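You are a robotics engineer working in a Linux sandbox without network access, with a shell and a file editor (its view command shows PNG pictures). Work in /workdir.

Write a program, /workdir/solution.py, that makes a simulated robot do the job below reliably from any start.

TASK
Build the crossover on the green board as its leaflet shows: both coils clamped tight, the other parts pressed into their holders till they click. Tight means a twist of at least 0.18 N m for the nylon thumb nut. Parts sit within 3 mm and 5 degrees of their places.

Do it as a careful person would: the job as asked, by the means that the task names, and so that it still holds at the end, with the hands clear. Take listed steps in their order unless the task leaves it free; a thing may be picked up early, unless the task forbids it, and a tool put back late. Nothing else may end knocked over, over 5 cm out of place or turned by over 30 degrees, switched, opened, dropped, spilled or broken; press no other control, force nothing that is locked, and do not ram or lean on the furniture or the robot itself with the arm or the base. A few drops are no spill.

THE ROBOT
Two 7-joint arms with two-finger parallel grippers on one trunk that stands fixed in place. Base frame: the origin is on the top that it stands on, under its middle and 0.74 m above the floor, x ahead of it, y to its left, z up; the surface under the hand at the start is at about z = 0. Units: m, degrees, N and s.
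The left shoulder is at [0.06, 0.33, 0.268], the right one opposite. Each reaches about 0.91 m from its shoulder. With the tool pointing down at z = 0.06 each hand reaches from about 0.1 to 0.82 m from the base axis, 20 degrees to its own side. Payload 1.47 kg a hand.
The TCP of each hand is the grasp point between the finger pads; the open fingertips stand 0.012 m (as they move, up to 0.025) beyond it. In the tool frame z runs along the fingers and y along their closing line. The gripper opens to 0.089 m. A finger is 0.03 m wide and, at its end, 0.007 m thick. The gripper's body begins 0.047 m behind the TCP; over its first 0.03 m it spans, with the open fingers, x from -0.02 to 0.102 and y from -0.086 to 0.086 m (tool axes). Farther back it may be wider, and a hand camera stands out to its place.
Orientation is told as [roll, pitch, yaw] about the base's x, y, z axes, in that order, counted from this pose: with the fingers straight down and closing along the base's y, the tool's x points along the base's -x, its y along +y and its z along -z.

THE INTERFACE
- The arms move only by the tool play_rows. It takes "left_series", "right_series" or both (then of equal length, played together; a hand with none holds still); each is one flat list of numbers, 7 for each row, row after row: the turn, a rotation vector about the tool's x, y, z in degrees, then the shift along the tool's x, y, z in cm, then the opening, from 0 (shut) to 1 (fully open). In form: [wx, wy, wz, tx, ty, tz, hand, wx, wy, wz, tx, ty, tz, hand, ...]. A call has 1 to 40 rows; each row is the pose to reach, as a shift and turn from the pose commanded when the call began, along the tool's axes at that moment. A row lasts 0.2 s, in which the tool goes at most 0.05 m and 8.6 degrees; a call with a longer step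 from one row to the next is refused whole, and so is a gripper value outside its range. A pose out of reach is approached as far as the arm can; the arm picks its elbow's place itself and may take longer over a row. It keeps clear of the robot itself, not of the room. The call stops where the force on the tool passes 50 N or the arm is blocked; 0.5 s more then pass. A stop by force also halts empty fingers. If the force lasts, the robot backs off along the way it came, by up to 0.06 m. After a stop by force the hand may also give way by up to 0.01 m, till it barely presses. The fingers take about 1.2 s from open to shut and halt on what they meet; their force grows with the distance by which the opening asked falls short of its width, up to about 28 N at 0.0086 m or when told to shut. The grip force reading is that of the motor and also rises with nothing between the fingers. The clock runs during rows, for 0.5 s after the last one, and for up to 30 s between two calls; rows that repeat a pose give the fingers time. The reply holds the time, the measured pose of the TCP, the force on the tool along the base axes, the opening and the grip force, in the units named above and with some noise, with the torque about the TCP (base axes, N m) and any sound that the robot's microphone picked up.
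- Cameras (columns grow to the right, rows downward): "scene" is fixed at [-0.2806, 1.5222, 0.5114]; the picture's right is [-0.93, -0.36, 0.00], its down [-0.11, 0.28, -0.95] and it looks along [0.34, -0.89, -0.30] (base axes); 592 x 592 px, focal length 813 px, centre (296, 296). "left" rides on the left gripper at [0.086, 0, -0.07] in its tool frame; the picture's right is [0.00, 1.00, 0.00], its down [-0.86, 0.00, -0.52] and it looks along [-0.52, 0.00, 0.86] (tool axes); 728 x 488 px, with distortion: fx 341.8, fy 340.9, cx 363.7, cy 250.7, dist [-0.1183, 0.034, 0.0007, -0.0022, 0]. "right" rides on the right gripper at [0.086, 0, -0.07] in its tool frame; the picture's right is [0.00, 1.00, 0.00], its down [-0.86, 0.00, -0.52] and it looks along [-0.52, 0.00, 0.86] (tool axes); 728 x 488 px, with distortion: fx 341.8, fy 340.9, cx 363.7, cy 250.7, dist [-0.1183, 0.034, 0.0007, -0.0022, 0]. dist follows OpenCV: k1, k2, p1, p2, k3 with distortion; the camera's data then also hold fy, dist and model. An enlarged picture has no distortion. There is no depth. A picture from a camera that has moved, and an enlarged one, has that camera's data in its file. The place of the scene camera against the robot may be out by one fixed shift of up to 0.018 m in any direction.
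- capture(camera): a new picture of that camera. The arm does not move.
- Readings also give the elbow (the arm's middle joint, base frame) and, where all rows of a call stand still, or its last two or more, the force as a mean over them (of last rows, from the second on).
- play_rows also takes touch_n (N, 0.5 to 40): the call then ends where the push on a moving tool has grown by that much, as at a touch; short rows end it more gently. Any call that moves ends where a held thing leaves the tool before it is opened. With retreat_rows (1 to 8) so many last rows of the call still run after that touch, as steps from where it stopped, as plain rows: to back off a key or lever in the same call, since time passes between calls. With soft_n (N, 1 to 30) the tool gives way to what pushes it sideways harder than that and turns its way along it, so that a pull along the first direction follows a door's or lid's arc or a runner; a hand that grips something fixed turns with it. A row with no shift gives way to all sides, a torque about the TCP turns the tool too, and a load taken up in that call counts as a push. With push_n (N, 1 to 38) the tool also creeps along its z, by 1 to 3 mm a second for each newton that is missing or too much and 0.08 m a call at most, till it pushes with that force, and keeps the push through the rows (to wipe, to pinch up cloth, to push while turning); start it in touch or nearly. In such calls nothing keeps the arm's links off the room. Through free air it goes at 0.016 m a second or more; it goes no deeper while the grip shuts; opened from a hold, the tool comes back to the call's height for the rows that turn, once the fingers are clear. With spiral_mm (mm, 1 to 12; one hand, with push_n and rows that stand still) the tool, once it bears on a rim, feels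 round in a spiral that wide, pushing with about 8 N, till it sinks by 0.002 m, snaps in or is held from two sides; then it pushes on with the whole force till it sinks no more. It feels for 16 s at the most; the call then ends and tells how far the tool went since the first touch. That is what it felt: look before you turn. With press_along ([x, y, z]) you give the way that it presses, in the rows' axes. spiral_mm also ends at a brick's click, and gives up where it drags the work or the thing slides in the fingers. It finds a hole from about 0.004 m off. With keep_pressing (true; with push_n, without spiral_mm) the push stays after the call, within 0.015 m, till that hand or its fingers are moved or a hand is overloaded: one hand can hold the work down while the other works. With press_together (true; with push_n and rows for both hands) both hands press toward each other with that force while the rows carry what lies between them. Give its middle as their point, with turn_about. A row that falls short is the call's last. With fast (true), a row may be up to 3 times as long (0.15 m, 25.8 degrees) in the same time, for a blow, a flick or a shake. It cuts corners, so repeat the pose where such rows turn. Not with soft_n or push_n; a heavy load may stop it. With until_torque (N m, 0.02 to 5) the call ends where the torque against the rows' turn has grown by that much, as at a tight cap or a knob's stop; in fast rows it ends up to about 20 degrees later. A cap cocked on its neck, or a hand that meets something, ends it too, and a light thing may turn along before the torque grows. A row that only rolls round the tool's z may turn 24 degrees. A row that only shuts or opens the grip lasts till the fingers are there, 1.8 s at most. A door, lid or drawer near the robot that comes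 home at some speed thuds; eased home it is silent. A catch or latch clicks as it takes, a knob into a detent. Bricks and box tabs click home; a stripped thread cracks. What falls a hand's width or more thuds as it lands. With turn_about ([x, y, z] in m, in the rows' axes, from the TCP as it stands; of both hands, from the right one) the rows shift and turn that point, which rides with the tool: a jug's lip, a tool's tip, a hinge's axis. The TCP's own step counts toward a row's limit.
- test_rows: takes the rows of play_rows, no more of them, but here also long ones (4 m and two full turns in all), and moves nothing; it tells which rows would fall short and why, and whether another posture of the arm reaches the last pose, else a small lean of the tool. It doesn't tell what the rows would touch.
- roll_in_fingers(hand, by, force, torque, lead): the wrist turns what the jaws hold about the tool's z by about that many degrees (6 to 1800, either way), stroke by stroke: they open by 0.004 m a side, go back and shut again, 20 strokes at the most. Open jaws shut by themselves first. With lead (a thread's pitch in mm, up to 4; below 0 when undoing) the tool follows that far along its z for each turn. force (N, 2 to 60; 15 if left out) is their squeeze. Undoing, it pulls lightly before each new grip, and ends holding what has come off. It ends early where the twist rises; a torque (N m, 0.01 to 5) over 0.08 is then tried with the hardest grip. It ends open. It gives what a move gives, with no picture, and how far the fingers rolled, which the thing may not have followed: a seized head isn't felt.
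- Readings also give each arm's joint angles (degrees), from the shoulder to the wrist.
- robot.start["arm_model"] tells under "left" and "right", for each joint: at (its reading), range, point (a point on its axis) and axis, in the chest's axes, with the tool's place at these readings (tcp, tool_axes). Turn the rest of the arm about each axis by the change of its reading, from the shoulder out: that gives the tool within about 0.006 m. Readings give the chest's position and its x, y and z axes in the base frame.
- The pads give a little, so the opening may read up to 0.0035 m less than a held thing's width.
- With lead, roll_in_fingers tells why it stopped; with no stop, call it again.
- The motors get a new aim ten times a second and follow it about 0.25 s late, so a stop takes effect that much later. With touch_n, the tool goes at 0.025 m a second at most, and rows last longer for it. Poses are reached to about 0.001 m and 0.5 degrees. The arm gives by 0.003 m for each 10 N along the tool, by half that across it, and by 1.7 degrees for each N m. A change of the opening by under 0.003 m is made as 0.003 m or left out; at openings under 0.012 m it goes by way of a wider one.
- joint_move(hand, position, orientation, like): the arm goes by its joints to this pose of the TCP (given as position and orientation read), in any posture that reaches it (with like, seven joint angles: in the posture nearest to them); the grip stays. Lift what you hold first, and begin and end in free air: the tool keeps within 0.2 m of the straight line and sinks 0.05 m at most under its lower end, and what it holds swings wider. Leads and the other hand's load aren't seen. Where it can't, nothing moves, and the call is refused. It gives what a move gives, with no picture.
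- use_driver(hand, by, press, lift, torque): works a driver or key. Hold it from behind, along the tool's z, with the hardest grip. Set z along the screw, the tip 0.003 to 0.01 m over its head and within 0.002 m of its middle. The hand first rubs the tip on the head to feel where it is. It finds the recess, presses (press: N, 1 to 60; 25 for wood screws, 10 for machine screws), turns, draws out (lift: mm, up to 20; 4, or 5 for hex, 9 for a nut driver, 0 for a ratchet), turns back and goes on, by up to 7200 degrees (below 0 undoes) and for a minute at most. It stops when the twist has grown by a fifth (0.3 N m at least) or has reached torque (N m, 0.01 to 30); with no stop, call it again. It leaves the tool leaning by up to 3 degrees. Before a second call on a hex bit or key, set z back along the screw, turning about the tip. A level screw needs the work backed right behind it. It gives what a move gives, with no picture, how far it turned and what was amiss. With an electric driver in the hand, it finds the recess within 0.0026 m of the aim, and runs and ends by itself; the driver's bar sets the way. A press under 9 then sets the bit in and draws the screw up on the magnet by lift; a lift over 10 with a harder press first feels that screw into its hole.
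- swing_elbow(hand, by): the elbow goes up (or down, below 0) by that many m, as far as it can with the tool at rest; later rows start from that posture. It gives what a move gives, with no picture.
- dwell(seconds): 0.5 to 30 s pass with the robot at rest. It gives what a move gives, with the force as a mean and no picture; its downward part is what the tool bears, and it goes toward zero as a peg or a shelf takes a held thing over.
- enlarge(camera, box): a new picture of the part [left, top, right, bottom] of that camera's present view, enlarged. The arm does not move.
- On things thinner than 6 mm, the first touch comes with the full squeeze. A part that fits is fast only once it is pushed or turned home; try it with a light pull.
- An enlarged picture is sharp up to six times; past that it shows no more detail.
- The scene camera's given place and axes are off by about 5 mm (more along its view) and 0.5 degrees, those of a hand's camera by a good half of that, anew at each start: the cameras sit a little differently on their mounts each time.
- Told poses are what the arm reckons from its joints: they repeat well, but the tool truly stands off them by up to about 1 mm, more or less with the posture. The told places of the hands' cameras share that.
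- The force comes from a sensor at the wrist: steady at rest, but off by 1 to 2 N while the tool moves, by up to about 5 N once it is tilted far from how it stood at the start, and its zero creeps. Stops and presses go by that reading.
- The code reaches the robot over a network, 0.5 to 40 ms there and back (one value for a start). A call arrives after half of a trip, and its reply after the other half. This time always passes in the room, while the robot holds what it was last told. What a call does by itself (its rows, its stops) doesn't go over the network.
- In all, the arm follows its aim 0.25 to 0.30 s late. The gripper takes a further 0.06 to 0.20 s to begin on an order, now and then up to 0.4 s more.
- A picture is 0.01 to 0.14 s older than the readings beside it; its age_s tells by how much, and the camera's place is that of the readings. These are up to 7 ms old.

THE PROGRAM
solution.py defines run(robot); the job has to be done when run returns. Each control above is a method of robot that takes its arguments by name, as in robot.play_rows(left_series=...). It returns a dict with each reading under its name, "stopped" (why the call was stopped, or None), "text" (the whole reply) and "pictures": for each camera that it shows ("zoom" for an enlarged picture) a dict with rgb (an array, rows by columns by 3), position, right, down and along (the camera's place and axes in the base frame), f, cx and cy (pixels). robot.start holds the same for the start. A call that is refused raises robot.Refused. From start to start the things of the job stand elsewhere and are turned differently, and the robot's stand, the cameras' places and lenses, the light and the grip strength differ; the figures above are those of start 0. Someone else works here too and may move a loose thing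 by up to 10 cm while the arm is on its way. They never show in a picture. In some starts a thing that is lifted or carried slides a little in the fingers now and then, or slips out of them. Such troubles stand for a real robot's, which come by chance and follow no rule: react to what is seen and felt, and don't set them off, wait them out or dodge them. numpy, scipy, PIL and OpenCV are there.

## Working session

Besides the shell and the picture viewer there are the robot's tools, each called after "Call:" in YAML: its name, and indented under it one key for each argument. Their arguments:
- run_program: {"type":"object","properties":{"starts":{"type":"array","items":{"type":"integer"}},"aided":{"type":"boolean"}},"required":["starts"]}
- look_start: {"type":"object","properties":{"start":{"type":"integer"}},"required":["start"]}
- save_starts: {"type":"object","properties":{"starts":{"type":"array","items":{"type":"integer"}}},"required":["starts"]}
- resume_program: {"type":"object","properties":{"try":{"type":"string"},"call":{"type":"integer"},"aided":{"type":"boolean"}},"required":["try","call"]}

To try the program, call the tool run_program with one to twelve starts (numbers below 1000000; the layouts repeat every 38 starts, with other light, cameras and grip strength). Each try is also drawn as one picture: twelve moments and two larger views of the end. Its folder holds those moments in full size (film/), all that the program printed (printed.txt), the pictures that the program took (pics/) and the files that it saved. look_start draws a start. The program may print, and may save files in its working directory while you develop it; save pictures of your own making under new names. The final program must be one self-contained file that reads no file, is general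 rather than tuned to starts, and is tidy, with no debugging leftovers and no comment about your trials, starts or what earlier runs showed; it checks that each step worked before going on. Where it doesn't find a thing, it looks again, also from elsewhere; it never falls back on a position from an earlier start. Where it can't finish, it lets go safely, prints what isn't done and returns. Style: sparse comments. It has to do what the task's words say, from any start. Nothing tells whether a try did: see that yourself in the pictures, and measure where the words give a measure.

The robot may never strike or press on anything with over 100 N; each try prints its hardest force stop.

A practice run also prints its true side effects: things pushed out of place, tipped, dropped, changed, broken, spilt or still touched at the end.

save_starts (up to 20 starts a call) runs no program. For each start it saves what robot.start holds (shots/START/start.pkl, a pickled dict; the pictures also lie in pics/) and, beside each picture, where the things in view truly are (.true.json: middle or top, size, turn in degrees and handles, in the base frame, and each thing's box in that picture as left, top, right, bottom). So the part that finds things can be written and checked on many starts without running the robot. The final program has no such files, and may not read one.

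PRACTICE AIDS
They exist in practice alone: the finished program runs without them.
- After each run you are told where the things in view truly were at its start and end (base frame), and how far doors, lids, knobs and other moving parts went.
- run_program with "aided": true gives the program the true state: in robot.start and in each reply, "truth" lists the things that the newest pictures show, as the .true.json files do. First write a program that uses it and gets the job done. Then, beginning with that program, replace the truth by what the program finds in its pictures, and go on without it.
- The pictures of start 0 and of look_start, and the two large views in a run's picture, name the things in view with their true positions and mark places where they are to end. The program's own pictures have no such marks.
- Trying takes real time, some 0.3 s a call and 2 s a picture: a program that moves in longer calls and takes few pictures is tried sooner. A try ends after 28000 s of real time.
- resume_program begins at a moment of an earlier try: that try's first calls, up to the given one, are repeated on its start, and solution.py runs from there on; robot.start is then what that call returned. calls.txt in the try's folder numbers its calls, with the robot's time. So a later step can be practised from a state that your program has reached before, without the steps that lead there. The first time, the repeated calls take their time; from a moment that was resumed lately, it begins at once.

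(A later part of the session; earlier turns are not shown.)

```bash
cd /workdir; sed -n 420,900p solution.py
```

```text
            for pixel, radius, depth in zip(self.project(middles[0]), radii, depths):
                if depth > radius + 0.02:
                    cv2.circle(mask, np.int32(pixel), int(self.focal[0] * (radius + 2 * MM) / depth), 0, -1)
        return mask

    def values(self, channels=slice(3)):
        return cv2.GaussianBlur(np.float32(self.rgb[..., channels]) + 12, (0, 0), 0.8)

    def chroma(self):
        tones = np.log(self.values())
        return tones[..., ::2] - tones[..., 1:2]

    def steps(self):
        """Gradients of the tones, with their angles doubled so that both ways across an edge count alike."""
        steps = np.zeros((2, *self.filled.shape), np.float32)
        for values in map(self.values, range(3)):
            level = cv2.dilate(values, NEAR) + cv2.erode(values, NEAR)
            right, down = (cv2.Sobel(values, -1, *order, scale=1 / 4) / level for order in ((1, 0), (0, 1)))
            steps += right ** 2 - down ** 2, 2 * right * down
        return steps / 3

    @cached_property
    def steepness(self):
        return np.sqrt(cv2.magnitude(*self.steps()))

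    @cached_property
    def edges(self):
        """A pyramid of the edges, in which weak and strong ones peak alike."""
        peaks = cv2.dilate(self.steepness, NEAR)
        levels = [np.int16(np.dstack(FULL_EDGE * self.steps() / (peaks ** 2 + 0.018 ** 2)))]
        while len(levels) < 5:
            levels.append(cv2.pyrDown(levels[-1]))
        return levels

    @cached_property
    def hues(self):
        red, blue = cv2.split(self.chroma() - self.arm.table_chroma)
        hues, least = np.zeros_like(self.filled), np.inf
        for hue, colours in PALETTE.items():
            misfit = np.min([(red - r) ** 2 + (blue - b) ** 2 for r, b in colours], 0)
            hues[misfit < least], least = hue, np.minimum(misfit, least)
        return hues

    def contrast(self, values):
        """Logarithm of the values over those of the table nearby."""
        tones, table = np.log(values), np.float32(self.hues == TABLE) + 1e-3
        sums = [cv2.GaussianBlur(cv2.resize(image, None, fx=1 / 8, fy=1 / 8, interpolation=cv2.INTER_AREA), (0, 0), 4)
                for image in (tones * table, table)]
        return tones - cv2.resize(sums[0] / sums[1], tones.shape[::-1])

    @cached_property
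    def shades(self):
        return np.uint8(np.digitize(self.contrast(self.values().max(2)), (-1, 0.1)))

    @cached_property
    def unlike_table(self):
        red, green, blue = (self.contrast(self.values(channel)) for channel in range(3))
        lighter, tinted = np.max([red, green, blue], 0) > 0.18, np.hypot(red - green, blue - green) > 0.16
        return lighter | tinted | (self.shades == DARK)


# ---------------------------------------------------------------- fitting shapes to edges

def ring(radius, height, count=48):
    angles = np.linspace(0, 2 * np.pi, count + 1)
    return np.c_[radius * np.cos(angles), radius * np.sin(angles), np.full(count + 1, height)]


def corners(solid):
    if solid.round:
        return np.vstack([ring(solid.round, side * solid.half[2], 24) for side in (1, -1)])
    return np.array(list(product((1, -1), repeat=3))) * solid.half


def pieces(line):
    return np.stack([line[:-1], line[1:]], 1)


def straight(start, end, pitch):
    return pieces(np.linspace(start, end, int(np.linalg.norm(end - start) / pitch) + 4)[1:-1])


def outline(solid, eye, pitch=0.002):
    """The edges of a solid that face the eye, in short pieces."""
    eye, half, lines = placed(inverse(solid.pose), eye), solid.half, []
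    if solid.round:
        for side in (1, -1):
            arcs = pieces(ring(solid.round, side * half[2], int(2 * np.pi * solid.round / pitch) + 8))
            lines.append(arcs[(side * eye[2] > half[2]) | (arcs.mean(1)[:, :2] @ eye[:2] > solid.round ** 2)])
            swing = side * np.arccos(solid.round / max(np.hypot(*eye[:2]), solid.round))
            foot = solid.round * heading(np.degrees(np.arctan2(eye[1], eye[0]) + swing))
            lines.append(straight(foot - half * Z, foot + half * Z, pitch)[:None if swing else 0])
    else:
        for axis, *sides in product(range(3), (1, -1), (1, -1)):
            outward, way = np.roll((0, *sides), axis), np.roll(X, axis)
            if (outward * eye > half).any():
                lines.append(straight((outward - way) * half, (outward + way) * half, pitch))
    return placed(solid.pose, np.vstack(lines))


def polygon(*points):
    return np.vstack([np.linspace(start, end, 4)[:-1] for start, end in zip(points, points[1:])] + [points[-1]]) * MM


def fittings(kind):
    """Outlines of the holes and metal pieces on a part, each with the normal of its face."""
    length, depth, height = np.array(kind.size) / 2
    if kind.shape == 'disc':
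        return [(ring(0.0028 if kind is NUT else 0.0033, side * height, 12), side * Z) for side in (1, -1)]
    if kind.shape == 'can':
        return [(ring(length - 0.0025, height, 32), Z)]
    contact = polygon((0, 3, 2), (0, 3, 6), (0, -3, 6), (0, -3, 2))
    lines = [(contact + (side * length, 0, -height), side * X) for side in (1, -1)]
    for x in (0.006, -0.006) if kind is PLUG else ():
        hole = polygon((-2.75, 0, 0), (2.75, 0, 0), (2.75, 0, 5.5), (-2.75, 0, 5.5), (-2.75, 0, 0))
        lines += [(hole + (x, side * depth, 0), side * Y) for side in (1, -1)]
        lines.append((ring(0.0026, height + 0.0003, 10) + x * X, Z))
    return lines


def lettering(kind):
    """Points in the band of print on a part, each with the normal of its face."""
    length, depth, height = kind.size
    if kind.shape == 'can':
        return [(normal * length / 2 + (0.16 * height + z) * Z, normal) for normal in ring(1, 0, 40) for z in (MM, -MM)]
    spots = product((1, -1), np.arange(-0.3 * length, 0.3 * length, 0.0015), (MM, -MM)) if kind is not PLUG else ()
    return [((x, side * depth / 2, 0.23 * height + z), side * Y) for side, x, z in spots]


def nut_edges(eye):
    """The knurled head, and the near side of the hub as far as the head leaves it in sight."""
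    head_size = np.subtract(NUT.size, (MM, MM, HUB[2]))
    head = outline(block(shift(HUB[2] / 2 * Z), head_size, True), eye)
    hub = outline(block(shift(-head_size[2] / 2 * Z), HUB, True), eye)
    middles = hub.mean(1)
    open_to_view = (middles[:, 2] + head_size[2] / 2 - HUB[2] / 2) / HUB[2] < -2 * unit(eye)[2]
    return np.vstack([head, hub[open_to_view & (middles[:, :2] @ eye[:2] > 0)]])


def can_edges(size, eye):
    """A can's edges; its near end shows the inner edge of the bevel."""
    bevel = BEVEL['can']
    edges = outline(block(np.eye(4), size - 2 * bevel * Z, True), eye)
    near = (np.abs(edges[..., 2] * np.sign(eye[2]) - size[2] / 2 + bevel) < 1e-6).all(1) & (abs(eye[2]) > size[2] / 2)
    edges[near] *= 1 + 2 * bevel * np.array((-1, -1, 1)) / size
    return edges


def part_edges(kind, matrix, eye, plain):
    """The edges of a part that face the eye; when plain, without the marks that tell which way round it is."""
    local, size = placed(inverse(matrix), eye), np.array(kind.size)
    if kind is NUT:
        edges = nut_edges(local)
    elif kind.shape == 'can':
        edges = can_edges(size, local)
    else:
        edges = outline(block(np.eye(4), size - 2 * BEVEL[kind.shape], kind.shape == 'disc'), local)
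    if not plain or kind.shape == 'disc':
        marks = [pieces(line) for line, normal in fittings(kind) if unit(local - line[0]) @ normal > 0.2]
        edges = np.vstack([edges] + marks)
    return placed(matrix, edges)


def silver_evidence(view, kind, matrix, scale):
    """Whether the top of a can steps down in brightness all round, as at the edge of its silver end."""
    radius, top = kind.size[0] / 2, kind.size[2] / 2
    facing, red = unit(placed(inverse(matrix), view.eye) - top * Z)[2], np.log(view.values(0))
    slips = scale * ground((-2.5, 2.6), (-2.5, 2.6), 0.5).reshape(-1, 1, 3)[..., :2]
    inner, outer = (sample(red, view.project(placed(matrix, ring(radius - inset, top, 24))) + slips)
                    for inset in (0.0035, 0.0016))
    step = np.percentile(inner - outer, 25, axis=1).max()
    enough = 0.4 * (max(facing, 0.3) * min(scale / 2, 1)) ** 2
    return 30 * np.clip(step / enough - 1, -1, 1) * np.interp(facing, (0.2, 0.35), (0, 1))


def mark_evidence(view, kind, matrix):
    """Counts the print and fittings that show where this pose has them, less those that are missing."""
    lines = fittings(kind) if kind.shape == 'box' else []
    marks = lettering(kind) + [(point, normal) for line, normal in lines for point in line]
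    points, normals = (np.array(column) for column in zip(*marks))
    facing = (unit(placed(inverse(matrix), view.eye) - points) * normals).sum(1)
    pixels = view.project(placed(matrix, points))
    scale = view.focal[0] * MM / np.linalg.norm(view.eye - matrix[:3, 3])
    seen = np.clip(sample(view.steepness, pixels + scale / 4 * COMPASS[::2, None]).max(0) / 0.04 - 1, -0.5, 1)
    evidence = seen @ (np.clip(2 * facing - 0.5, 0, 1) * sample(view.filled, pixels))
    if kind.shape == 'can':
        evidence = evidence / 2 + silver_evidence(view, kind, matrix, scale)
    return evidence * min(scale / 2, 1) ** 2


def directed(views, kind, matrix, bias=0):
    """A pose or its flip, whichever the marks bear out, and by how much."""
    if kind.shape == 'disc':
        return matrix, np.inf
    lead = bias + sum(mark_evidence(view, kind, matrix) - mark_evidence(view, kind, matrix @ FLIP) for view in views)
    return matrix if lead >= 0 else matrix @ FLIP, abs(lead)


def rims(board, margin=0.0):
    solids = []
    for kind, _, place in STEPS:
        if kind.shape != 'disc':
            rim, height = 2 * (RIM_WIDTH[kind.shape] + margin), RIM_HEIGHT[kind.shape]
            size = (kind.size[1] + rim, kind.size[0] + rim, height)
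            solids.append(block(board @ shift(place + height / 2 * Z), size, kind.shape == 'can'))
    return solids


def board_edges(board, eye):
    sheet = block(board, (*np.multiply(BOARD_HALF, 2), 0))
    mouths = [block(solid.pose @ shift(solid.half * Z), solid.half * (2, 2, 0), solid.round > 0)
              for solid in rims(board, -0.003)]
    tops = [outline(solid, placed(solid.pose, Z), 0.004) for solid in [sheet] + mouths]
    return np.vstack(tops + [outline(solid, eye, 0.004) for solid in rims(board)])


def evolve(merit, size, count, rounds):
    """The offset, in standard deviations, at which a merit is greatest."""
    random, mean, root = np.random.default_rng(0), np.zeros(size), np.eye(size)
    for number in range(rounds):
        tries = mean + random.normal(size=(count * (1 if number else 3), size)) @ root.T
        best = tries[np.argsort(-merit(tries, root))[:count // 8]]
        root = np.linalg.cholesky((best - mean).T @ (best - mean) / len(best) + 1e-8 * np.eye(size))
        mean = best.mean(0)
    return mean


def align(sights, spread, caution=0.003, count=160, rounds=16):
    """Small moves that lay edges onto those in the pictures, and how well they then lie.

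    A sight is a view, the edges' pieces and the frames in which they may move. For each frame the
    spread gives how far, as three shifts and three turns.
    """
    spread, fits = np.ravel(spread), []
    for view, edges, frames in sights:
        points, ends = edges.mean(1), view.project(edges)
        pixels, (right, down) = view.project(points), (ends[:, 1] - ends[:, 0]).T
        moves = [np.broadcast_to(axis, points.shape) if shifts else np.cross(np.radians(axis), points - matrix[:3, 3])
                 for matrix in frames for shifts in (True, False) for axis in matrix[:3, :3].T]
        slopes = [(view.project(points + 1e-3 * far * move) - pixels) * 1e3 for far, move in zip(spread, moves) if far]
        facing = np.c_[down ** 2 - right ** 2, -2 * right * down] / (np.hypot(right, down)[:, None] + 1e-6)
        if len(edges):
            fits.append((view, np.float32(pixels), np.float32(slopes).reshape(len(slopes), -1), np.float32(facing)))
    length = FULL_EDGE * sum(np.linalg.norm(facing, axis=1).sum() for *_, facing in fits) + 1e-6

    def agreement(tries, root):
        total = np.zeros(len(tries))
        for view, pixels, slopes, facing in fits:
            level = int(np.clip(np.log2(np.sqrt(((root.T @ slopes) ** 2).sum(0).mean()) + 1e-6), 0, 4))
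            moved = pixels + (np.float32(tries) @ slopes).reshape(len(tries), -1, 2)
            found = sample(view.edges[level], moved / 2 ** level)
            total += found.reshape(len(tries), -1) @ facing.ravel() * 1.6 ** level
        return total / length

    size = np.count_nonzero(spread)
    best = evolve(lambda tries, root: agreement(tries, root) - caution * (tries ** 2).sum(1), size, count, rounds)
    offsets = np.zeros(len(spread))
    offsets[spread > 0] = best * spread[spread > 0]
    quality = agreement(best[None], np.zeros((size, size)))[0]
    return [shift(row[:3]) @ turn(row[3:]) for row in offsets.reshape(-1, 6)], quality


def in_sight(view, edges, solids=()):
    return edges[sample(view.shown & ~view.cover(solids), view.project(edges.mean(1))) > 0]


# ---------------------------------------------------------------- finding things

def ground(xs, ys, pitch):
    return np.dstack(np.meshgrid(np.arange(*xs, pitch), np.arange(*ys, pitch), 0, indexing='ij'))


def readings(views, image, points):
    """What each view's image holds at some points; NaN where it does not show them."""
    values = []
    for view in views:
        pixels = view.project(points)
        value = np.float32(sample(image(view), pixels))
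        value[sample(view.shown, pixels) == 0] = np.nan
        values.append(value)
    return np.array(values)


def share(values):
    """Mean over the views that show a point."""
    return np.nansum(values, 0) / np.maximum(np.isfinite(values).sum(0), 1)


def table_chroma(views):
    colours = readings(views, View.chroma, ground((0.1, 0.45), (-0.35, 0.35), 0.01)).reshape(-1, 2)
    middle = np.nanmedian(colours, 0)
    return np.median(colours[np.linalg.norm(colours - middle, axis=1) < 0.1], 0)


def on_table(far, swing):
    return far, far, 0, 0, 0, swing


def fit_board(views, board, spread, solids=()):
    sights = [(view, in_sight(view, board_edges(board, view.eye), solids), [board]) for view in views]
    (move,), quality = align(sights, spread, 0)
    return board @ move, quality


def find_board(views):
    cells = ground((0, 0.7), (-0.7, 0.7), 0.005) + BOARD_TOP * Z
    green = share(readings(views, lambda view: np.uint8(view.hues == GREEN), cells)) > 0.3
    count, labels, stats, _ = cv2.connectedComponentsWithStats(np.uint8(grown(grown(green, 3), -3)))
    if count < 2:
        return None
    patch = cells[labels == 1 + stats[1:, cv2.CC_STAT_AREA].argmax()]
    middle, (first, second), yaw = cv2.minAreaRect(np.float32(patch[:, :2]))
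    guesses = [shift((*middle, BOARD_TOP)) @ turn((yaw + 90 * (first > second) + half) * Z) for half in (0, 180)]
    board, quality = max((fit_board(views, guess, on_table(0.008, 3)) for guess in guesses), key=lambda fit: fit[1])
    return board if quality > 0.15 else None


def calibrate(arm, views, board, solids, swing):
    """Finds how an arm's camera sits on its mount from views of the board; returns where they show the board."""
    for part in (1, 0.5, 0.25):
        sights = [(view, in_sight(view, board_edges(board, view.eye), solids), [board, view.camera]) for view in views]
        spread = part * np.array([on_table(0.003, swing), (0.002,) * 3 + (0.3,) * 3])
        (move, slip), _ = align(sights, spread, 0, 240, 26)
        board, arm.mount = board @ move, arm.mount @ inverse(slip)
    return board


def find_leaflet(views, board):
    """The frame at the middle of the leaflet's foot, if it stands behind the board."""
    half, lean = LEAFLET_SIZE[0] / 2, turn(LEAFLET_LEAN * Y)
    border = np.array([(0, y, 0.012) for y in np.linspace(-half, half, 16)[1:-1]]
                      + [(0, y, z) for y in (0.012 - half, half - 0.012) for z in np.linspace(0.02, 0.12, 6)])
    beside = np.vstack([border[:14] * (1, 1, 0) - 0.012 * X, placed(lean, border[14:] * (1, 1.12, 1))])
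    points = np.vstack([placed(lean, border), beside])
    guess = shift(board[:3, 3] * (1, 1, 0) + 0.2 * X)

    def foot(offset):
        return guess @ shift((0.05 * offset[0], 0.1 * offset[1], 0)) @ turn(8 * offset[2] * Z)

    def merit(tries, _=None):
        hues = readings(views, lambda view: view.hues, np.array([placed(foot(offset), points) for offset in tries]))
        wanted = np.repeat([GREY, TABLE], len(border))
        return share(np.where(np.isnan(hues), np.nan, hues == wanted)).mean(1)

    best = evolve(merit, 3, 200, 10)
    return foot(best) if merit([best])[0] > 0.75 else None


def hub_up(kind, matrix):
    return kind is NUT and matrix[2, 2] < -0.5


def resting(kind):
    """Ways in which a part can rest on the table, leaving out those that look alike."""
    rests = [turn(90 * X), np.eye(4)] + ([turn(90 * Y)] if kind.shape == 'box' else [])
    return [shift(reach_along(kind, rest, Z) * Z) @ rest for rest in rests]


def coloured(view, colour):
    """Where a view has the colour of a kind of part."""
    if colour not in view.masks:
        hues, shades = view.hues, view.shades
        if colour == 'any':
            mask = view.unlike_table
        elif colour == 'white':
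            mask = (hues == GREY) & (shades == BRIGHT)
        elif colour == 'black':
            mask = (hues == GREY) & (shades == DIM) | (shades == DARK)
        elif colour == 'coil':
            mask = (hues == GREY) | (hues == ORANGE) | (shades == DARK)
        else:
            mask = hues == {'green': GREEN, 'blue': BLUE, 'red': RED, 'orange': ORANGE, 'yellow': YELLOW}[colour]
        view.masks = {colour: np.uint8(grown(grown(mask, 2), -2))}
    return view.masks[colour]


def table_blots(view, colour, solids):
    return grown(grown(coloured(view, colour) & view.shown & ~view.cover(solids), -1), 1)


def board_blots(view, colour, solids):
    """Blots on the first of the solids that are wider than the board's rims and tracks."""
    mask = ~np.isin(view.hues, (GREEN, TABLE)) if colour == 'any' else coloured(view, colour)
    mask = mask & view.shown & grown(view.cover(solids[:1]), 20) & ~view.cover(solids[1:])
    pixels = int(4 * MM * view.focal[0] / view.eye[2]) + 1
    return grown(grown(mask, -pixels), pixels)


def guesses(view, kind, mask, floor):
    """Poses of a part on a floor that would explain the blots in a view, each with its misfit."""
    shape, found = corners(solid_of(kind, np.eye(4))), []
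    for contour in cv2.findContours(np.uint8(mask), cv2.RETR_EXTERNAL, cv2.CHAIN_APPROX_SIMPLE)[0]:
        extent = (contour[:, 0] @ COMPASS.T).max(0) + 0.5
        middle = extent @ COMPASS / 8
        place = view.on_level(middle, floor + 0.01)
        scale = view.focal[0] / ((place - view.eye) @ view.camera[:3, 2])
        if scale < 400 or not 0.5 < 2 * (extent - COMPASS @ middle).max() / scale / np.linalg.norm(kind.size) < 1.4:
            continue
        for rest in resting(kind):
            place = view.on_level(middle, floor + rest[2, 3]) - rest[:3, 3]
            poses = shift(place) @ HALF_TURN @ rest
            errors = extent - (view.project(placed(poses, shape)) @ COMPASS.T).max(1)
            misfits = (errors - errors @ COMPASS @ COMPASS.T / 8).std(1) / scale + np.abs(errors.mean(1)) / scale / 2
            if misfits.min() < 0.004:
                found.append((misfits.min(), poses[misfits.argmin()]))
    return found


def colour_match(view, kind, matrix):
    """How much of the part's colour there is inside its outline, and how much bare ground around it."""
    inside = view.project(placed(matrix, np.array(list(product((-0.3, -0.1, 0.1, 0.3), repeat=3))) * kind.size))
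    border = view.project(placed(matrix, corners(solid_of(kind, np.eye(4))))) - inside.mean(0)
    around = inside.mean(0) + 1.35 * (border @ COMPASS.T).max(0)[:, None] * COMPASS
    mask = coloured(view, kind.colour)
    return (sample(mask, inside).mean() - sample(mask & view.shown, around).mean(),
            np.isin(sample(view.hues, around), (TABLE, GREEN) if on_board(kind, matrix) else TABLE).mean())


def shows(view, kind, matrix, solids=()):
    pixels = view.project(placed(matrix, corners(solid_of(kind, np.eye(4)))))
    return sample(view.shown & ~view.cover(solids), pixels).mean() > 0.7


def fit_part(views, kind, matrix, spread, tool=None):
    """A part's pose near the given one, and how well the views bear it out. With a tool, the spread is in its axes."""
    def refine(matrix, part):
        pivot = pose(np.eye(3) if tool is None else tool[:3, :3], matrix[:3, 3])
        sights = [(view, part_edges(kind, matrix, view.eye, tool is None), [pivot]) for view in views]
        if tool is None:
            sights = [(view, in_sight(view, edges), frames) for view, edges, frames in sights]
        (move,), quality = align(sights, part * np.array(spread), count=32 * np.count_nonzero(spread), rounds=12)
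        return pivot @ move @ inverse(pivot) @ matrix, quality

    fits = refine(matrix, 0.3), refine(refine(matrix, 1)[0], 0.3)
    doubt = 0 if tool is None else SLIDE_DOUBT
    return max(((fitted, quality - doubt * apart(fitted, matrix)) for fitted, quality in fits), key=lambda fit: fit[1])


def fit_resting(views, kind, matrix, leaning=False):
    swings = kind.shape == 'box' or abs(matrix[2, 2]) < 0.5
    spread = np.add(on_table(0.004, 8 * swings), leaning * np.array((0, 0, 0.004, 10, 10, 0)))
    fits = [fit_part(views, kind, guess, spread) for guess in ((matrix, matrix @ FLIP) if kind is NUT else (matrix,))]
    # A nut that lies hub up has all the edges of one that lies hub down, and more.
    matrix, quality = max(fits, key=lambda fit: fit[1] * (1 + 0.3 * hub_up(kind, fit[0])))
    return matrix, quality, *np.mean([colour_match(view, kind, matrix) for view in views], 0)


def fit_held(view, kind, matrix, tool):
    """A held part's pose; a turn, or a move along the line of sight, is believed only on good evidence."""
    moved, quality = fit_part([view], kind, matrix, (0.004, 0.001, 0.004, 0, 0, 0), tool)
    turned, better = fit_part([view], kind, matrix, (0.004, 0.001, 0.004, 2, 6, 2), tool)
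    turned = nearest_alike(kind, turned, matrix)
    if better > quality + 0.03 and np.linalg.norm(rotation_of(inverse(matrix) @ turned)) > 5:
        moved, quality = turned, better
    ray, stiffness = unit(moved[:3, 3] - view.eye), np.array((1, 1, 0.15))
    back = (ray * stiffness) @ (matrix - moved)[:3, 3] / ((ray * stiffness) @ ray + 0.4)
    return shift(ray * back) @ moved, quality


def nearest_on_ray(eye, point, other_eye, other_point):
    ways = np.column_stack([point - eye, other_eye - other_point])
    return eye + ways[:, 0] * np.linalg.lstsq(ways, other_eye - eye, rcond=None)[0][0]


# ---------------------------------------------------------------- other things on the table

def bare_table(view, known):
    """Where a view shows the table, or known things that lie low on it."""
    plain = (view.hues == TABLE) & (np.abs(view.chroma()[..., 0] - view.arm.table_chroma[0]) < 0.13) & (view.shown > 0)
    plain = grown(grown(plain & ~grown(view.steepness > 0.045, 1), -1), 1)
    _, labels, stats, _ = cv2.connectedComponentsWithStats(np.uint8(plain), connectivity=4)
    areas = np.r_[0, stats[1:, cv2.CC_STAT_AREA]]
    return np.uint8(grown((areas > areas.max() / 2)[labels], 2) | view.cover(known))


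class Clutter:
    """The space through which no view sees the table, as heights over a grid."""
    CELL = 0.01
    LEVELS = (np.arange(40) + 0.5) * CELL

    def __init__(self, views, known):
```

```bash
cd /workdir; sed -n 900,1400p solution.py
```

```text
    def __init__(self, views, known):
        self.cells = ground((0, 0.7), (-0.9, 0.9), self.CELL)
        masks = {view: bare_table(view, known) for view in views}
        self.bare = share(readings(views, masks.get, self.cells)) > 0
        self.heights, standing = np.zeros(self.bare.shape), ~self.bare
        for level in self.LEVELS[self.LEVELS < SURVEY_FLOOR]:
            seen = readings(views, masks.get, self.cells + level * Z)
            standing &= np.isfinite(seen).any(0) & (share(seen) == 0)
            self.heights += standing * self.CELL
        self.heights *= grown(grown(self.heights > 0, -1), 2)
        self.room = None

    def clear(self, solids):
        near = distances(self.cells, solids).min(-1) < 0.015
        if self.heights[near].any():
            self.heights[near], self.room = 0, None

    def gaps(self, points):
        if self.room is None:
            self.room = (distance_transform_edt(self.LEVELS > self.heights[..., None]) - 0.5) * self.CELL
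        index = (points - self.cells[0, 0] - self.LEVELS[0] * Z) / self.CELL
        return map_coordinates(self.room, np.moveaxis(index, -1, 0), order=1, mode='nearest')

# ---------------------------------------------------------------- moving without collisions

Way = namedtuple('Way', 'cost arm joints hover goal')
HOVER = 0.085
LEAST_GAP = 0.0015
PEDESTAL_BERTH = 0.02
TRANSIT_GAPS = (0.02, 0.02, 0.014, 0.009)
JOINT_SWEEP = (0.7, 0.7, 0.4, 0.5, 0.3, 0.3, 0.12)


def board_solids(board):
    studs = [block(board @ shift(place), (0.006, 0.006, 2 * (kind.size[2] + STUD_OVER_COIL)), True)
             for kind, _, place in STEPS if kind in COILS]
    return [block(board @ shift(-BOARD_TOP / 2 * Z), (0.201, 0.291, BOARD_TOP))] + rims(board) + studs


def leaflet_solids(foot):
    """The leaflet, its stand, the table under it and the wall behind it."""
    return [block(foot @ turn(LEAFLET_LEAN * Y) @ shift((0.003, 0, 0.149)), (0.016, 0.43, 0.31)),
            block(foot @ shift((0.14, 0, 0.08)), (0.12, 0.42, 0.16)),
            block(foot @ shift(0.1 * X), (0.2, 0.42, 0)),
            block(shift(foot[:3, 3] + (0.42, 0, 0.5)), (0.4, 3, 1))]


class Mover:
    def __init__(self, robot):
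        self.robot = robot
        self.arms = [Arm(name, robot.start) for name in ('left', 'right')]
        self.body = TRUNK + self.arms[0].pedestal + self.arms[1].pedestal
        self.things, self.scenery, self.barred, self.phantoms = [], [], [], []
        self.board = self.clutter = None
        self.floor = SURVEY_FLOOR
        self.random = np.random.default_rng(0)

    def other(self, arm):
        return self.arms[arm is self.arms[0]]

    def solids(self, skip=None):
        solids = self.body + self.scenery + self.part_solids(skip)
        return solids + (board_solids(self.board) if self.board is not None else [])

    def part_solids(self, skip=None):
        away = [skip] + [arm.load for arm in self.arms]
        return [solid_of(thing.kind, thing.pose) for thing in self.things if thing not in away and not thing.lost]

    def room(self, points, skip=None):
        """Distance of each point from the nearest thing."""
        lowest = points[..., 2].min(initial=1) - 0.09
        solids = [solid for solid in self.solids(skip) if solid.pose[2, 3] + np.linalg.norm(solid.half) > lowest]
        room = distances(points, solids).min(-1)
        return np.minimum(room, self.clutter.gaps(points)) if self.clutter else room

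    def gaps(self, arm, joints, width, skip=None, neighbour=None):
        """Least distance of the arm from anything around it, and from the table."""
        middles, radii = arm.balls(joints, width)
        upper, wrist, other = arm.UPPER_ARM, arm.WRIST, self.other(arm)
        others, other_radii = neighbour or other.balls(other.rest[None], OPEN)
        big, others_big = radii > 0.004, other_radii > 0.004
        other_radii = other_radii + np.where(other_radii > 0.044, 0.03, 0.01)
        gaps = [(self.room(middles[:, upper:], skip) - radii[upper:]).min(1),
                ball_gaps(middles[:, wrist:], radii[wrist:], middles[:, :upper], radii[:upper] + 0.016),
                ball_gaps(middles[:, big], radii[big], others[:, others_big], other_radii[others_big])]
        return np.min(gaps, 0), (middles[..., 2] - radii)[:, wrist:].min(1) - self.floor

    def hand_gaps(self, arm, goals, width, skip):
        """Distance of the hand from anything around it, and from its own pedestal."""
        hand = hand_balls(width)
        middles = placed(goals, hand[:, :3])
        rooms = self.room(middles, skip), distances(middles, arm.pedestal).min(-1)
        return [(room - hand[:, 3]).min(1) for room in rooms]

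    def ways(self, arm, goals, width, back=HOVER, skip=None, neighbour=None, straight=False, least=LEAST_GAP):
        """For each goal, the best way to come to it from a hover pose; None where there is none."""
        goals, ways = np.array(goals), [None] * len(goals)
        away = unit((0 if straight else Z) - goals[:, :3, 2]) * back
        gap, berth = self.hand_gaps(arm, goals, width, skip)
        allowed = gap > LEAST_GAP
        for barred in [goal for owner, goal in self.barred if owner is arm]:
            allowed &= np.abs((goals - barred) * (1, 1, 1, 50)).max((1, 2)) > 0.1
        if not allowed.any():
            return ways
        joints, index = arm.postures(goals[allowed])
        index = np.flatnonzero(allowed)[index]
        cost = arm.awkwardness(joints) + 100 * np.maximum(PEDESTAL_BERTH - berth[index], 0)
        load, arm.load = arm.load, None
        for part in (0, 0.15, 0.4, 0.65, 1) if back else (1,):
            if not len(index):
                break
            stops = goals[index]
            stops[:, :3, 3] += away[index] * part
            joints, reached = arm.follow(stops, joints, 4 if part else 1)
            gap, height = self.gaps(arm, joints, width, skip or load, neighbour)
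            cost += 20 * np.maximum(0.012 - gap, 0)
            keep = reached & (gap > least) & (height > 0.5 * MM)
            for k in np.flatnonzero(keep & (part > 0.5)):
                i, total = index[k], cost[k] + 0.15 * np.abs(joints[k] - arm.joints).max() + 3 * (1 - part)
                if not ways[i] or total < ways[i].cost:
                    ways[i] = Way(total, arm, joints[k], stops[k], goals[i])
            joints, index, cost = joints[keep], index[keep], cost[keep]
        arm.load = load
        return ways

    def best_way(self, *arguments, **options):
        return min(filter(None, self.ways(*arguments, **options)), key=lambda way: way.cost, default=None)

    def passable(self, arm, start, end, neighbour, margin):
        sweep = (np.abs(end - start) * JOINT_SWEEP).max()
        parts = np.linspace(0, 1, int(sweep / margin) + 3)
        gap = np.minimum(*self.gaps(arm, start + parts[:, None] * (end - start), arm.width, neighbour=neighbour))
        near_ends = np.minimum(gap[0] + 5 * margin * sweep * parts, gap[-1] + 5 * margin * sweep * (1 - parts)) - 3 * MM
        return (gap >= np.minimum(near_ends, margin)).all()

    def waypoints(self, arm, start, end, neighbour, margin):
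        """Clear postures over both ends and between them."""
        ends = np.repeat([start, end], 16, 0)
        lifted = arm.forward(ends)[0]
        lifted[:, :3, 3] += self.random.uniform((-0.06, -0.06, 0.02), (0.06, 0.06, 0.18), (len(ends), 3))
        along, raised, astray = self.random.random((3, 240, 1))
        vias = start + np.clip(1.6 * along - 0.3, 0, 1) * (end - start)
        vias[:, 1:6] += raised * (arm.rest - vias)[:, 1:6] * np.sin(np.pi * along)
        vias += self.random.normal(0, 0.5, vias.shape) * astray
        vias = np.vstack([arm.rest, arm.follow(lifted, ends)[0], vias])
        gap = np.minimum(*self.gaps(arm, vias, arm.width, None, neighbour))
        return vias[arm.in_range(vias) & (gap > 1.3 * margin) & (np.abs(np.sin(vias[:, 5])) > 0.2)][:110]

    def route(self, arm, end, margin, direct):
        """Postures that lead to the given one along clear, straight lines of the joints."""
        other = self.other(arm)
        neighbour = other.balls(other.joints[None], other.width)
        if direct and self.passable(arm, arm.joints, end, neighbour, margin):
            return [end]
        nodes = np.vstack([arm.joints, end, self.waypoints(arm, arm.joints, end, neighbour, margin)])
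        lengths = np.linalg.norm((nodes - nodes[:, None]) * JOINT_SWEEP, axis=2) + 0.25
        lengths[0, 1] = lengths[1, 0] = 0
        clear = set()
        for _ in range(900):
            onward, path = dijkstra(lengths, indices=1, return_predecessors=True)[1], [0]
            if onward[0] < 0:
                break
            while path[-1] != 1:
                path.append(onward[path[-1]])
            for a, b in sorted(set(zip(path, path[1:])) - clear, key=min):
                if not self.passable(arm, nodes[a], nodes[b], neighbour, margin):
                    lengths[a, b] = lengths[b, a] = 0
                    lengths[[a, b]] += 0.03 * (lengths[[a, b]] > 0)
                    break
                clear.add((a, b))
            else:
                return [*nodes[path[1:-1]], end]
        raise NoWay(f'no clear route for the {arm.name} arm')

    def call(self, control, **arguments):
        try:
            reply = getattr(self.robot, control)(**arguments)
        except self.robot.Refused as refusal:
            raise NoWay(f'{control} was refused: {refusal}') from None
        for arm in self.arms:
            arm.read(reply)
            if arm.load and 'snap' in reply['text']:
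                arm.load.seated = True
        return reply

    def check_load(self, arm):
        if arm.load and not arm.load.seated and arm.width < min(arm.load.kind.size) / 2:
            self.lose(arm, arm.load)

    @staticmethod
    def lose(arm, thing):
        arm.load, thing.pose, thing.lost, thing.surety = None, arm.tool @ inverse(arm.hold), True, 0
        raise Trouble(f'the {thing.kind.name} slipped out of the {arm.name} hand')

    def travel(self, arm, joints, goal):
        for attempt, margin in enumerate(TRANSIT_GAPS):
            try:
                for via in self.route(arm, joints, margin, direct=not attempt):
                    self.swing(arm, via, goal if via is joints else None)
                return
            except NoWay:
                if attempt == len(TRANSIT_GAPS) - 1:
                    raise

    def swing(self, arm, joints, goal=None):
        """One line of the joints, taken in halves where it strays far or the robot will not take it whole."""
        tools = arm.forward(np.linspace(arm.joints, joints, 20))[0]
        tool, places = tools[-1] if goal is None else goal, tools[:, :3, 3]
        line = np.linspace(places[0], places[-1], 20)
        try:
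            if np.linalg.norm(places - line, axis=1).max() > 0.17 or places[:, 2].min() < line[:, 2].min() - 0.04:
                raise NoWay('the hand would stray from its line')
            reply = self.call('joint_move', hand=arm.name, position=tool[:3, 3].tolist(),
                              orientation=to_angles(tool), like=np.degrees(joints).tolist())
        except NoWay:
            whole = np.abs(joints - arm.joints).max()
            if whole < 0.35:
                raise
            self.swing(arm, (arm.joints + joints) / 2)
            if np.abs(joints - arm.joints).max() > 0.8 * whole:
                raise
            return self.swing(arm, joints, goal)
        arm.aim = arm.tool if reply['stopped'] else tool
        if reply['stopped']:
            self.grip(arm, arm.opening)
            raise Trouble(f'the {arm.name} arm was stopped: {reply["stopped"]}')
        self.check_load(arm)

    def park(self, arm):
        if np.abs(arm.joints - arm.rest).max() > 0.15:
            self.travel(arm, arm.rest, arm.rest_pose)

    def hover(self, way):
        if not self.other(way.arm).load:
            self.park(self.other(way.arm))
        try:
            self.travel(way.arm, way.joints, way.hover)
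        except NoWay:
            self.barred.append((way.arm, way.goal))
            raise

    def rows(self, arm, goal, step, pause=0):
        change = inverse(arm.aim) @ goal
        spin, way = rotation_of(change), change[:3, 3]
        count = int(np.clip(np.ceil(max(np.linalg.norm(way) / step, np.linalg.norm(spin) / 8)), 1, 40 - pause))
        parts = np.minimum(np.arange(1, count + pause + 1) / count, 1)
        return {arm.name + '_series': [float(value) for part in parts
                                       for value in (*spin * part, *way * 100 * part, arm.opening / OPEN)]}

    def reaches(self, arm, goal):
        return 'short' not in self.robot.test_rows(**self.rows(arm, goal, 0.02))['text']

    def move(self, arm, goal, step=0.04, pause=0, **feel):
        reply = self.call('play_rows', **self.rows(arm, goal, step, pause), **feel)
        arm.aim = arm.tool if reply['stopped'] or 'push_n' in feel or 'short by' in reply['text'] else goal
        self.check_load(arm)
        return reply

    def press(self, arm, force, pause=5, **feel):
        """Presses down, leaning toward the arm's base against the way in which the arm gives."""
        way = unit(0.2 * unit((arm.base - arm.aim[:3, 3]) * (1, 1, 0)) * ('spiral_mm' not in feel) - Z)
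        return self.move(arm, arm.aim, pause=pause, push_n=force, press_along=(way @ arm.aim[:3, :3]).tolist(), **feel)

    def move_freely(self, arm, goal):
        reply = self.move(arm, goal)
        if reply['stopped'] or np.linalg.norm((arm.tool - goal)[:3, 3]) > 4 * MM:
            if arm.load:
                self.grip(arm, arm.opening)
            raise Trouble(f'the {arm.name} hand fell short: {reply["stopped"]}')

    def grip(self, arm, opening):
        arm.opening = min(opening, OPEN)
        self.move(arm, arm.aim)


# ---------------------------------------------------------------- choosing grasps

Pick = namedtuple('Pick', 'way hold')
PLAY = 0.014
TABLE_GAP = 0.0015
TILTS = (0, 15, -15, 30, -28, 45, 62)
EXCHANGE_GAP = 0.003
EXCHANGE_PLACES = [(0.28, 0, 0.21), (0.24, 0, 0.25), (0.3, 0, 0.34)]


def seat_pose(board, step):
    return board @ frame(Y, Z, np.add(step.place, step.kind.size[2] / 2 * Z))


def spins(kind):
    """Turns about its own axis that leave a part as it is."""
    return [turn(yaw * Z) for yaw in (range(0, 360, 20) if kind.shape != 'box' else [0])]


def nearest_alike(kind, matrix, other):
    """Of the poses in which a part looks the same, the one that is nearest to another."""
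    if kind.shape == 'box':
        return matrix
    axis = matrix[:3, 2] * (np.sign(matrix[:3, 2] @ other[:3, 2]) if kind in COILS else 1)
    if axis @ other[:3, 2] < 0:
        return matrix
    return pose((onto(other[:3, 2], axis) @ other)[:3, :3], matrix[:3, 3])


def top_holds(kind, lean, height=0.0):
    """Holds from above for seating a part, with the fingertips at least this far over its foot."""
    least = {'disc': 0.002 if kind is NUT else 0.005, 'box': 0.009, 'can': 0.016}[kind.shape]
    tips = max(least, height) - kind.size[2] / 2 + FINGER_HALF * np.sin(np.radians(lean))
    return [frame(side * X, -Z, tips * Z) @ turn(angle * Y) @ shift(-fingertip(kind.size[1]) * Z)
            for side in ((1, -1) if kind.shape == 'box' else (1,)) for angle in {lean, -lean}]


def is_long(kind):
    """Whether a finger of one hand fits between the other's fingers on the part's ends."""
    return kind.size[0] > 2 * FINGER_HALF + 0.01


def side_hold(kind, face):
    """Hold on the ends of a lying part that leaves its top free for the other hand."""
    length, depth, height = kind.size
    covered = height / 2 + 0.008 if is_long(kind) else height / 2 + (0.003 if kind.shape == 'can' else -0.002)
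    tcp = face * (fingertip(length) + TABLE_GAP - depth / 2) * Y + (covered - height / 2 - FINGER_HALF) * Z
    return frame(-Z, -face * Y, tcp)


def held_from_above(kind, hold):
    """Whether a part can be seated as it is held, without the fingers meeting the rim."""
    tips = placed(hold, [(side * FINGER_HALF, 0, fingertip(kind.size[1])) for side in (1, -1)])[:, 2] + kind.size[2] / 2
    return (hold[2, 2] < (-0.998 if kind is NUT else -0.96) and abs(hold[1, 1]) > 0.95 and abs(hold[0, 3]) < 0.01
            and tips.min() > RIM_HEIGHT.get(kind.shape, -0.001) + 0.001 and tips.mean() < kind.size[2] - 0.005)


def plain_hold(kind, hold):
    """The same hold on a round part, told so that it closes along y from above and along x from the side."""
    if kind in COILS and hold[2, 2] > 0:
        hold = turn(180 * X) @ hold
    if kind.shape == 'box' or abs(hold[2, 1]) > 0.5:
        return hold
    closing = np.degrees(np.arctan2(hold[1, 1], hold[0, 1]))
    wanted = -90 if hold[2, 2] < -0.9 else 180 * round(closing / 180)
    return turn((wanted - closing) * Z) @ hold


def squared(kind, matrix, closing, width):
    """A part's pose once the fingers have shut on it to this width; None if the width does not fit it."""
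    if abs(2 * reach_along(kind, matrix, closing) - width - MM) < 3.5 * MM:
        return matrix
    for axis in np.argsort(-np.abs(closing @ matrix[:3, :3]))[:2]:
        along = matrix[:3, axis] * np.sign(closing @ matrix[:3, axis])
        if abs(kind.size[axis] - width - MM) < 3.5 * MM and along @ closing > 0.5:
            return pose((onto(along, closing) @ matrix)[:3, :3], matrix[:3, 3])
    return None


def settled(kind, matrix):
    """A pose laid flat on the table, on the face that is nearest to facing down."""
    up = np.argmax(np.abs(matrix[2, :3]))
    if kind.shape == 'box':
        flat = onto(matrix[:3, up] * np.sign(matrix[2, up]), Z) @ matrix
    elif up == 2:
        flat = frame(X, Z if kind in COILS else Z * np.sign(matrix[2, 2]), 0)
    else:
        level = unit(matrix[:3, 2] * (1, 1, 0))
        flat = frame(np.cross(Z, level), level, 0)
    return pose(flat[:3, :3], (*matrix[:2, 3], reach_along(kind, flat, Z)))


def taker_holds(kind, hold, lean):
    """Holds from above that keep clear of the fingers that have the part now."""
    if abs(hold[0, 1]) < 0.95 or hold[2, 0] > -0.9 or kind.shape == 'disc':
        return []
    tip = fingertip(kind.size[0])
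    edge = placed(hold, [(-FINGER_HALF, 0, tip), (-FINGER_HALF, 0, tip - kind.size[1] - 0.015)])
    height = 0 if is_long(kind) else edge[:, 2].max() + kind.size[2] / 2 + EXCHANGE_GAP
    holds = top_holds(kind, lean, height) if height < kind.size[2] - 0.007 else []
    return holds + [turn(180 * Z) @ hold for hold in holds if kind.shape == 'can']


def loose_grasp(thing, yaw, tilt, offset, lift):
    """A tool pose that closes on a part in a level direction, tilted about it and set off to the side."""
    closing = heading(yaw)
    across = np.cross(Z, closing)
    tool = frame(across, -Z, 0) @ turn(tilt * Y)
    lean = np.sign(tilt) or 1
    corner = (-lean * FINGER_HALF, 0, fingertip(2 * reach_along(thing.kind, thing.pose, closing)))
    foot = foot_of(thing.kind, thing.pose) + (TABLE_GAP + lift) * Z
    return shift(foot + across * (offset - lean * FINGER_HALF * (1 - abs(tilt) / 45)) - placed(tool, corner)) @ tool


def loose_grasps(thing):
    """Grasps that only serve to move a part, the plainest first, each with how poor it is."""
    level = next(axis for axis in thing.pose[:3, :3].T if abs(axis[2]) < 0.6)
    square = np.degrees(np.arctan2(level[1], level[0]))
    stands_round = thing.kind.shape != 'box' and abs(thing.pose[2, 2]) > 0.8
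    lifts, rated = (0.001, 0.0085) if on_board(thing.kind, thing.pose) else (0,), []
    for yaw, tilt, offset, lift in product(range(0, 360, 10), TILTS, np.arange(-3, 4) * 0.004, lifts):
        skew = 0 if stands_round else abs((yaw + 45) % 90 - 45)
        if skew <= 10 or not (tilt and offset):
            poor = skew / 12 + abs(tilt) / 25 + abs(offset) * 120 + lift * 80
            rated.append((poor, loose_grasp(thing, square + yaw, tilt, offset, lift)))
    return sorted(rated, key=lambda pair: pair[0])


def resting_poses(thing, hold, onward):
    """Ways to lay a held part on the table; when onward, only those that bring it nearer to its place."""
    kind, poses = thing.kind, []
    flat_only = kind.shape == 'disc' and not hub_up(kind, thing.pose)
    for rest in (turn(angle * X) for angle in ((0, 180, 90, -90) if flat_only else (90, -90, 0, 180))):
        camera_side, closing, pointing, _ = (rest @ hold)[2]
        useful = settled(kind, rest)[2, 2] > (0.5 if flat_only else -0.5)
        if camera_side > -0.6 and abs(closing) < 0.3 and pointing < -0.35 and (useful or not onward):
            poses.append(rest)
    return poses if onward else poses + [pose((downward(0, 0) @ inverse(hold))[:3, :3], 0)]


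def fall(kind, rest, hold):
    """How far a part stays over the table when it is set down, because the fingers reach below it."""
    hand = hand_balls(grip_width(kind, hold))[:16]
    lowest = (placed(rest @ hold, hand[:, :3])[:, 2] - hand[:, 3]).min()
    return max(TABLE_GAP - lowest - reach_along(kind, rest, Z), 0)


class Planner(Mover):
    lean = 0

    def seating(self, arm, hold, step):
        seat = seat_pose(self.board, step)
        goals = [seat @ spin @ hold for spin in spins(step.kind)]
        loose = [thing for thing in self.things if thing.kind is step.kind and not thing.seated]
        part = arm.load or min(loose, key=lambda thing: apart(thing.pose, seat), default=None)
        return self.best_way(arm, goals, step.kind.size[1] + 0.008, skip=part, straight=True)

    def seaters(self, step):
        """The holds with which each arm can seat the step's part, and how awkward that is."""
        for self.lean in (0, 13):
            holds = top_holds(step.kind, self.lean)
            ways = [(self.seating(arm, hold, step), hold) for arm in self.arms for hold in holds]
            seaters = [Pick(way, hold) for way, hold in ways if way]
            if seaters:
                return seaters
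        raise Stuck(f'neither hand reaches {step.label}')

    def onward_picks(self, thing, poses, seaters):
        """For each pose of a part, the best pick that needs no stop on the table afterwards."""
        kind, best = thing.kind, [None] * len(poses)
        upright = poses[0][2, 2] > 0.98
        face = np.sign(poses[0][2, 1])
        if upright:
            options = [(way.arm, way.cost, spin, hold) for way, hold in seaters for spin in spins(kind)]
        elif abs(poses[0][2, 1]) > 0.98 and kind.shape != 'disc':
            options = [(self.other(way.arm), way.cost, np.eye(4), side_hold(kind, face)) for way, _ in seaters]
        else:
            return best
        for arm in self.arms:
            mine = [(i, *option[1:]) for i in range(len(poses)) for option in options if option[0] is arm]
            if not mine:
                continue
            goals = [poses[i] @ spin @ hold for i, _, spin, hold in mine]
            ways = self.ways(arm, goals, kind.size[upright * 1] + PLAY, skip=thing)
            for way, (i, later, _, hold) in zip(ways, mine):
                if way and (best[i] is None or way.cost + later < best[i].way.cost):
                    best[i] = Pick(way._replace(cost=way.cost + later), hold)
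        return best

    def laying(self, arm, thing, hold, seaters):
        """A way to lay a held part on the table; given seaters, so that it can be taken on from there."""
        kind, width = thing.kind, grip_width(thing.kind, hold)
        for rest, spot in product(resting_poses(thing, hold, seaters), self.free_spots(thing)):
            tool = shift((reach_along(kind, rest, Z) + fall(kind, rest, hold)) * Z) @ rest @ hold
            turns = [shift(spot) @ turn(yaw * Z) for yaw in range(0, 360, 30)]
            ways = self.ways(arm, [turned @ tool for turned in turns], width + PLAY, skip=thing)
            pairs = [(way, turned @ settled(kind, rest)) for way, turned in zip(ways, turns) if way]
            if kind.shape == 'disc':
                pairs = sorted(pairs, key=lambda pair: pair[0].cost)[:1]
            if not pairs:
                continue
            if not seaters or hub_up(kind, thing.pose) and self.relay_pick(Thing(kind, pairs[0][1]), seaters):
                return pairs[0][0]
            picks = self.onward_picks(thing, [lies for _, lies in pairs], seaters)
            rated = [(way.cost + pick.way.cost, way) for (way, _), pick in zip(pairs, picks) if pick]
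            if rated:
                return min(rated, key=lambda pair: pair[0])[1]
        return None

    def free_spots(self, thing):
        spots = self.clutter.cells[self.clutter.bare][::3]
        spots = spots[(spots[:, 0] > 0.11) & (np.linalg.norm(spots - self.board[:3, 3], axis=1) < 0.42)]
        room = self.room(spots, thing) - np.linalg.norm(thing.kind.size) / 2
        off_ring = [np.abs(np.linalg.norm(spots - arm.base, axis=1) - 0.45) - 0.17 for arm in self.arms]
        merit = np.minimum(room, 0.05) - 0.3 * np.maximum(off_ring, 0).sum(0)
        chosen = [thing.pose[:3, 3]]
        for i in np.argsort(-merit):
            if room[i] > 0.015 and all(np.linalg.norm(spots[i] - spot) > 0.07 for spot in chosen):
                chosen.append(spots[i])
        return chosen[1:9]

    def relay_pick(self, thing, seaters):
        """A pick after which the part can be laid down where it is easier to take."""
        picks, tried = [], 0
        for poor, grasp in loose_grasps(thing) + [(np.inf, None)]:
            while picks and picks[0].way.cost < poor + 0.8:
```

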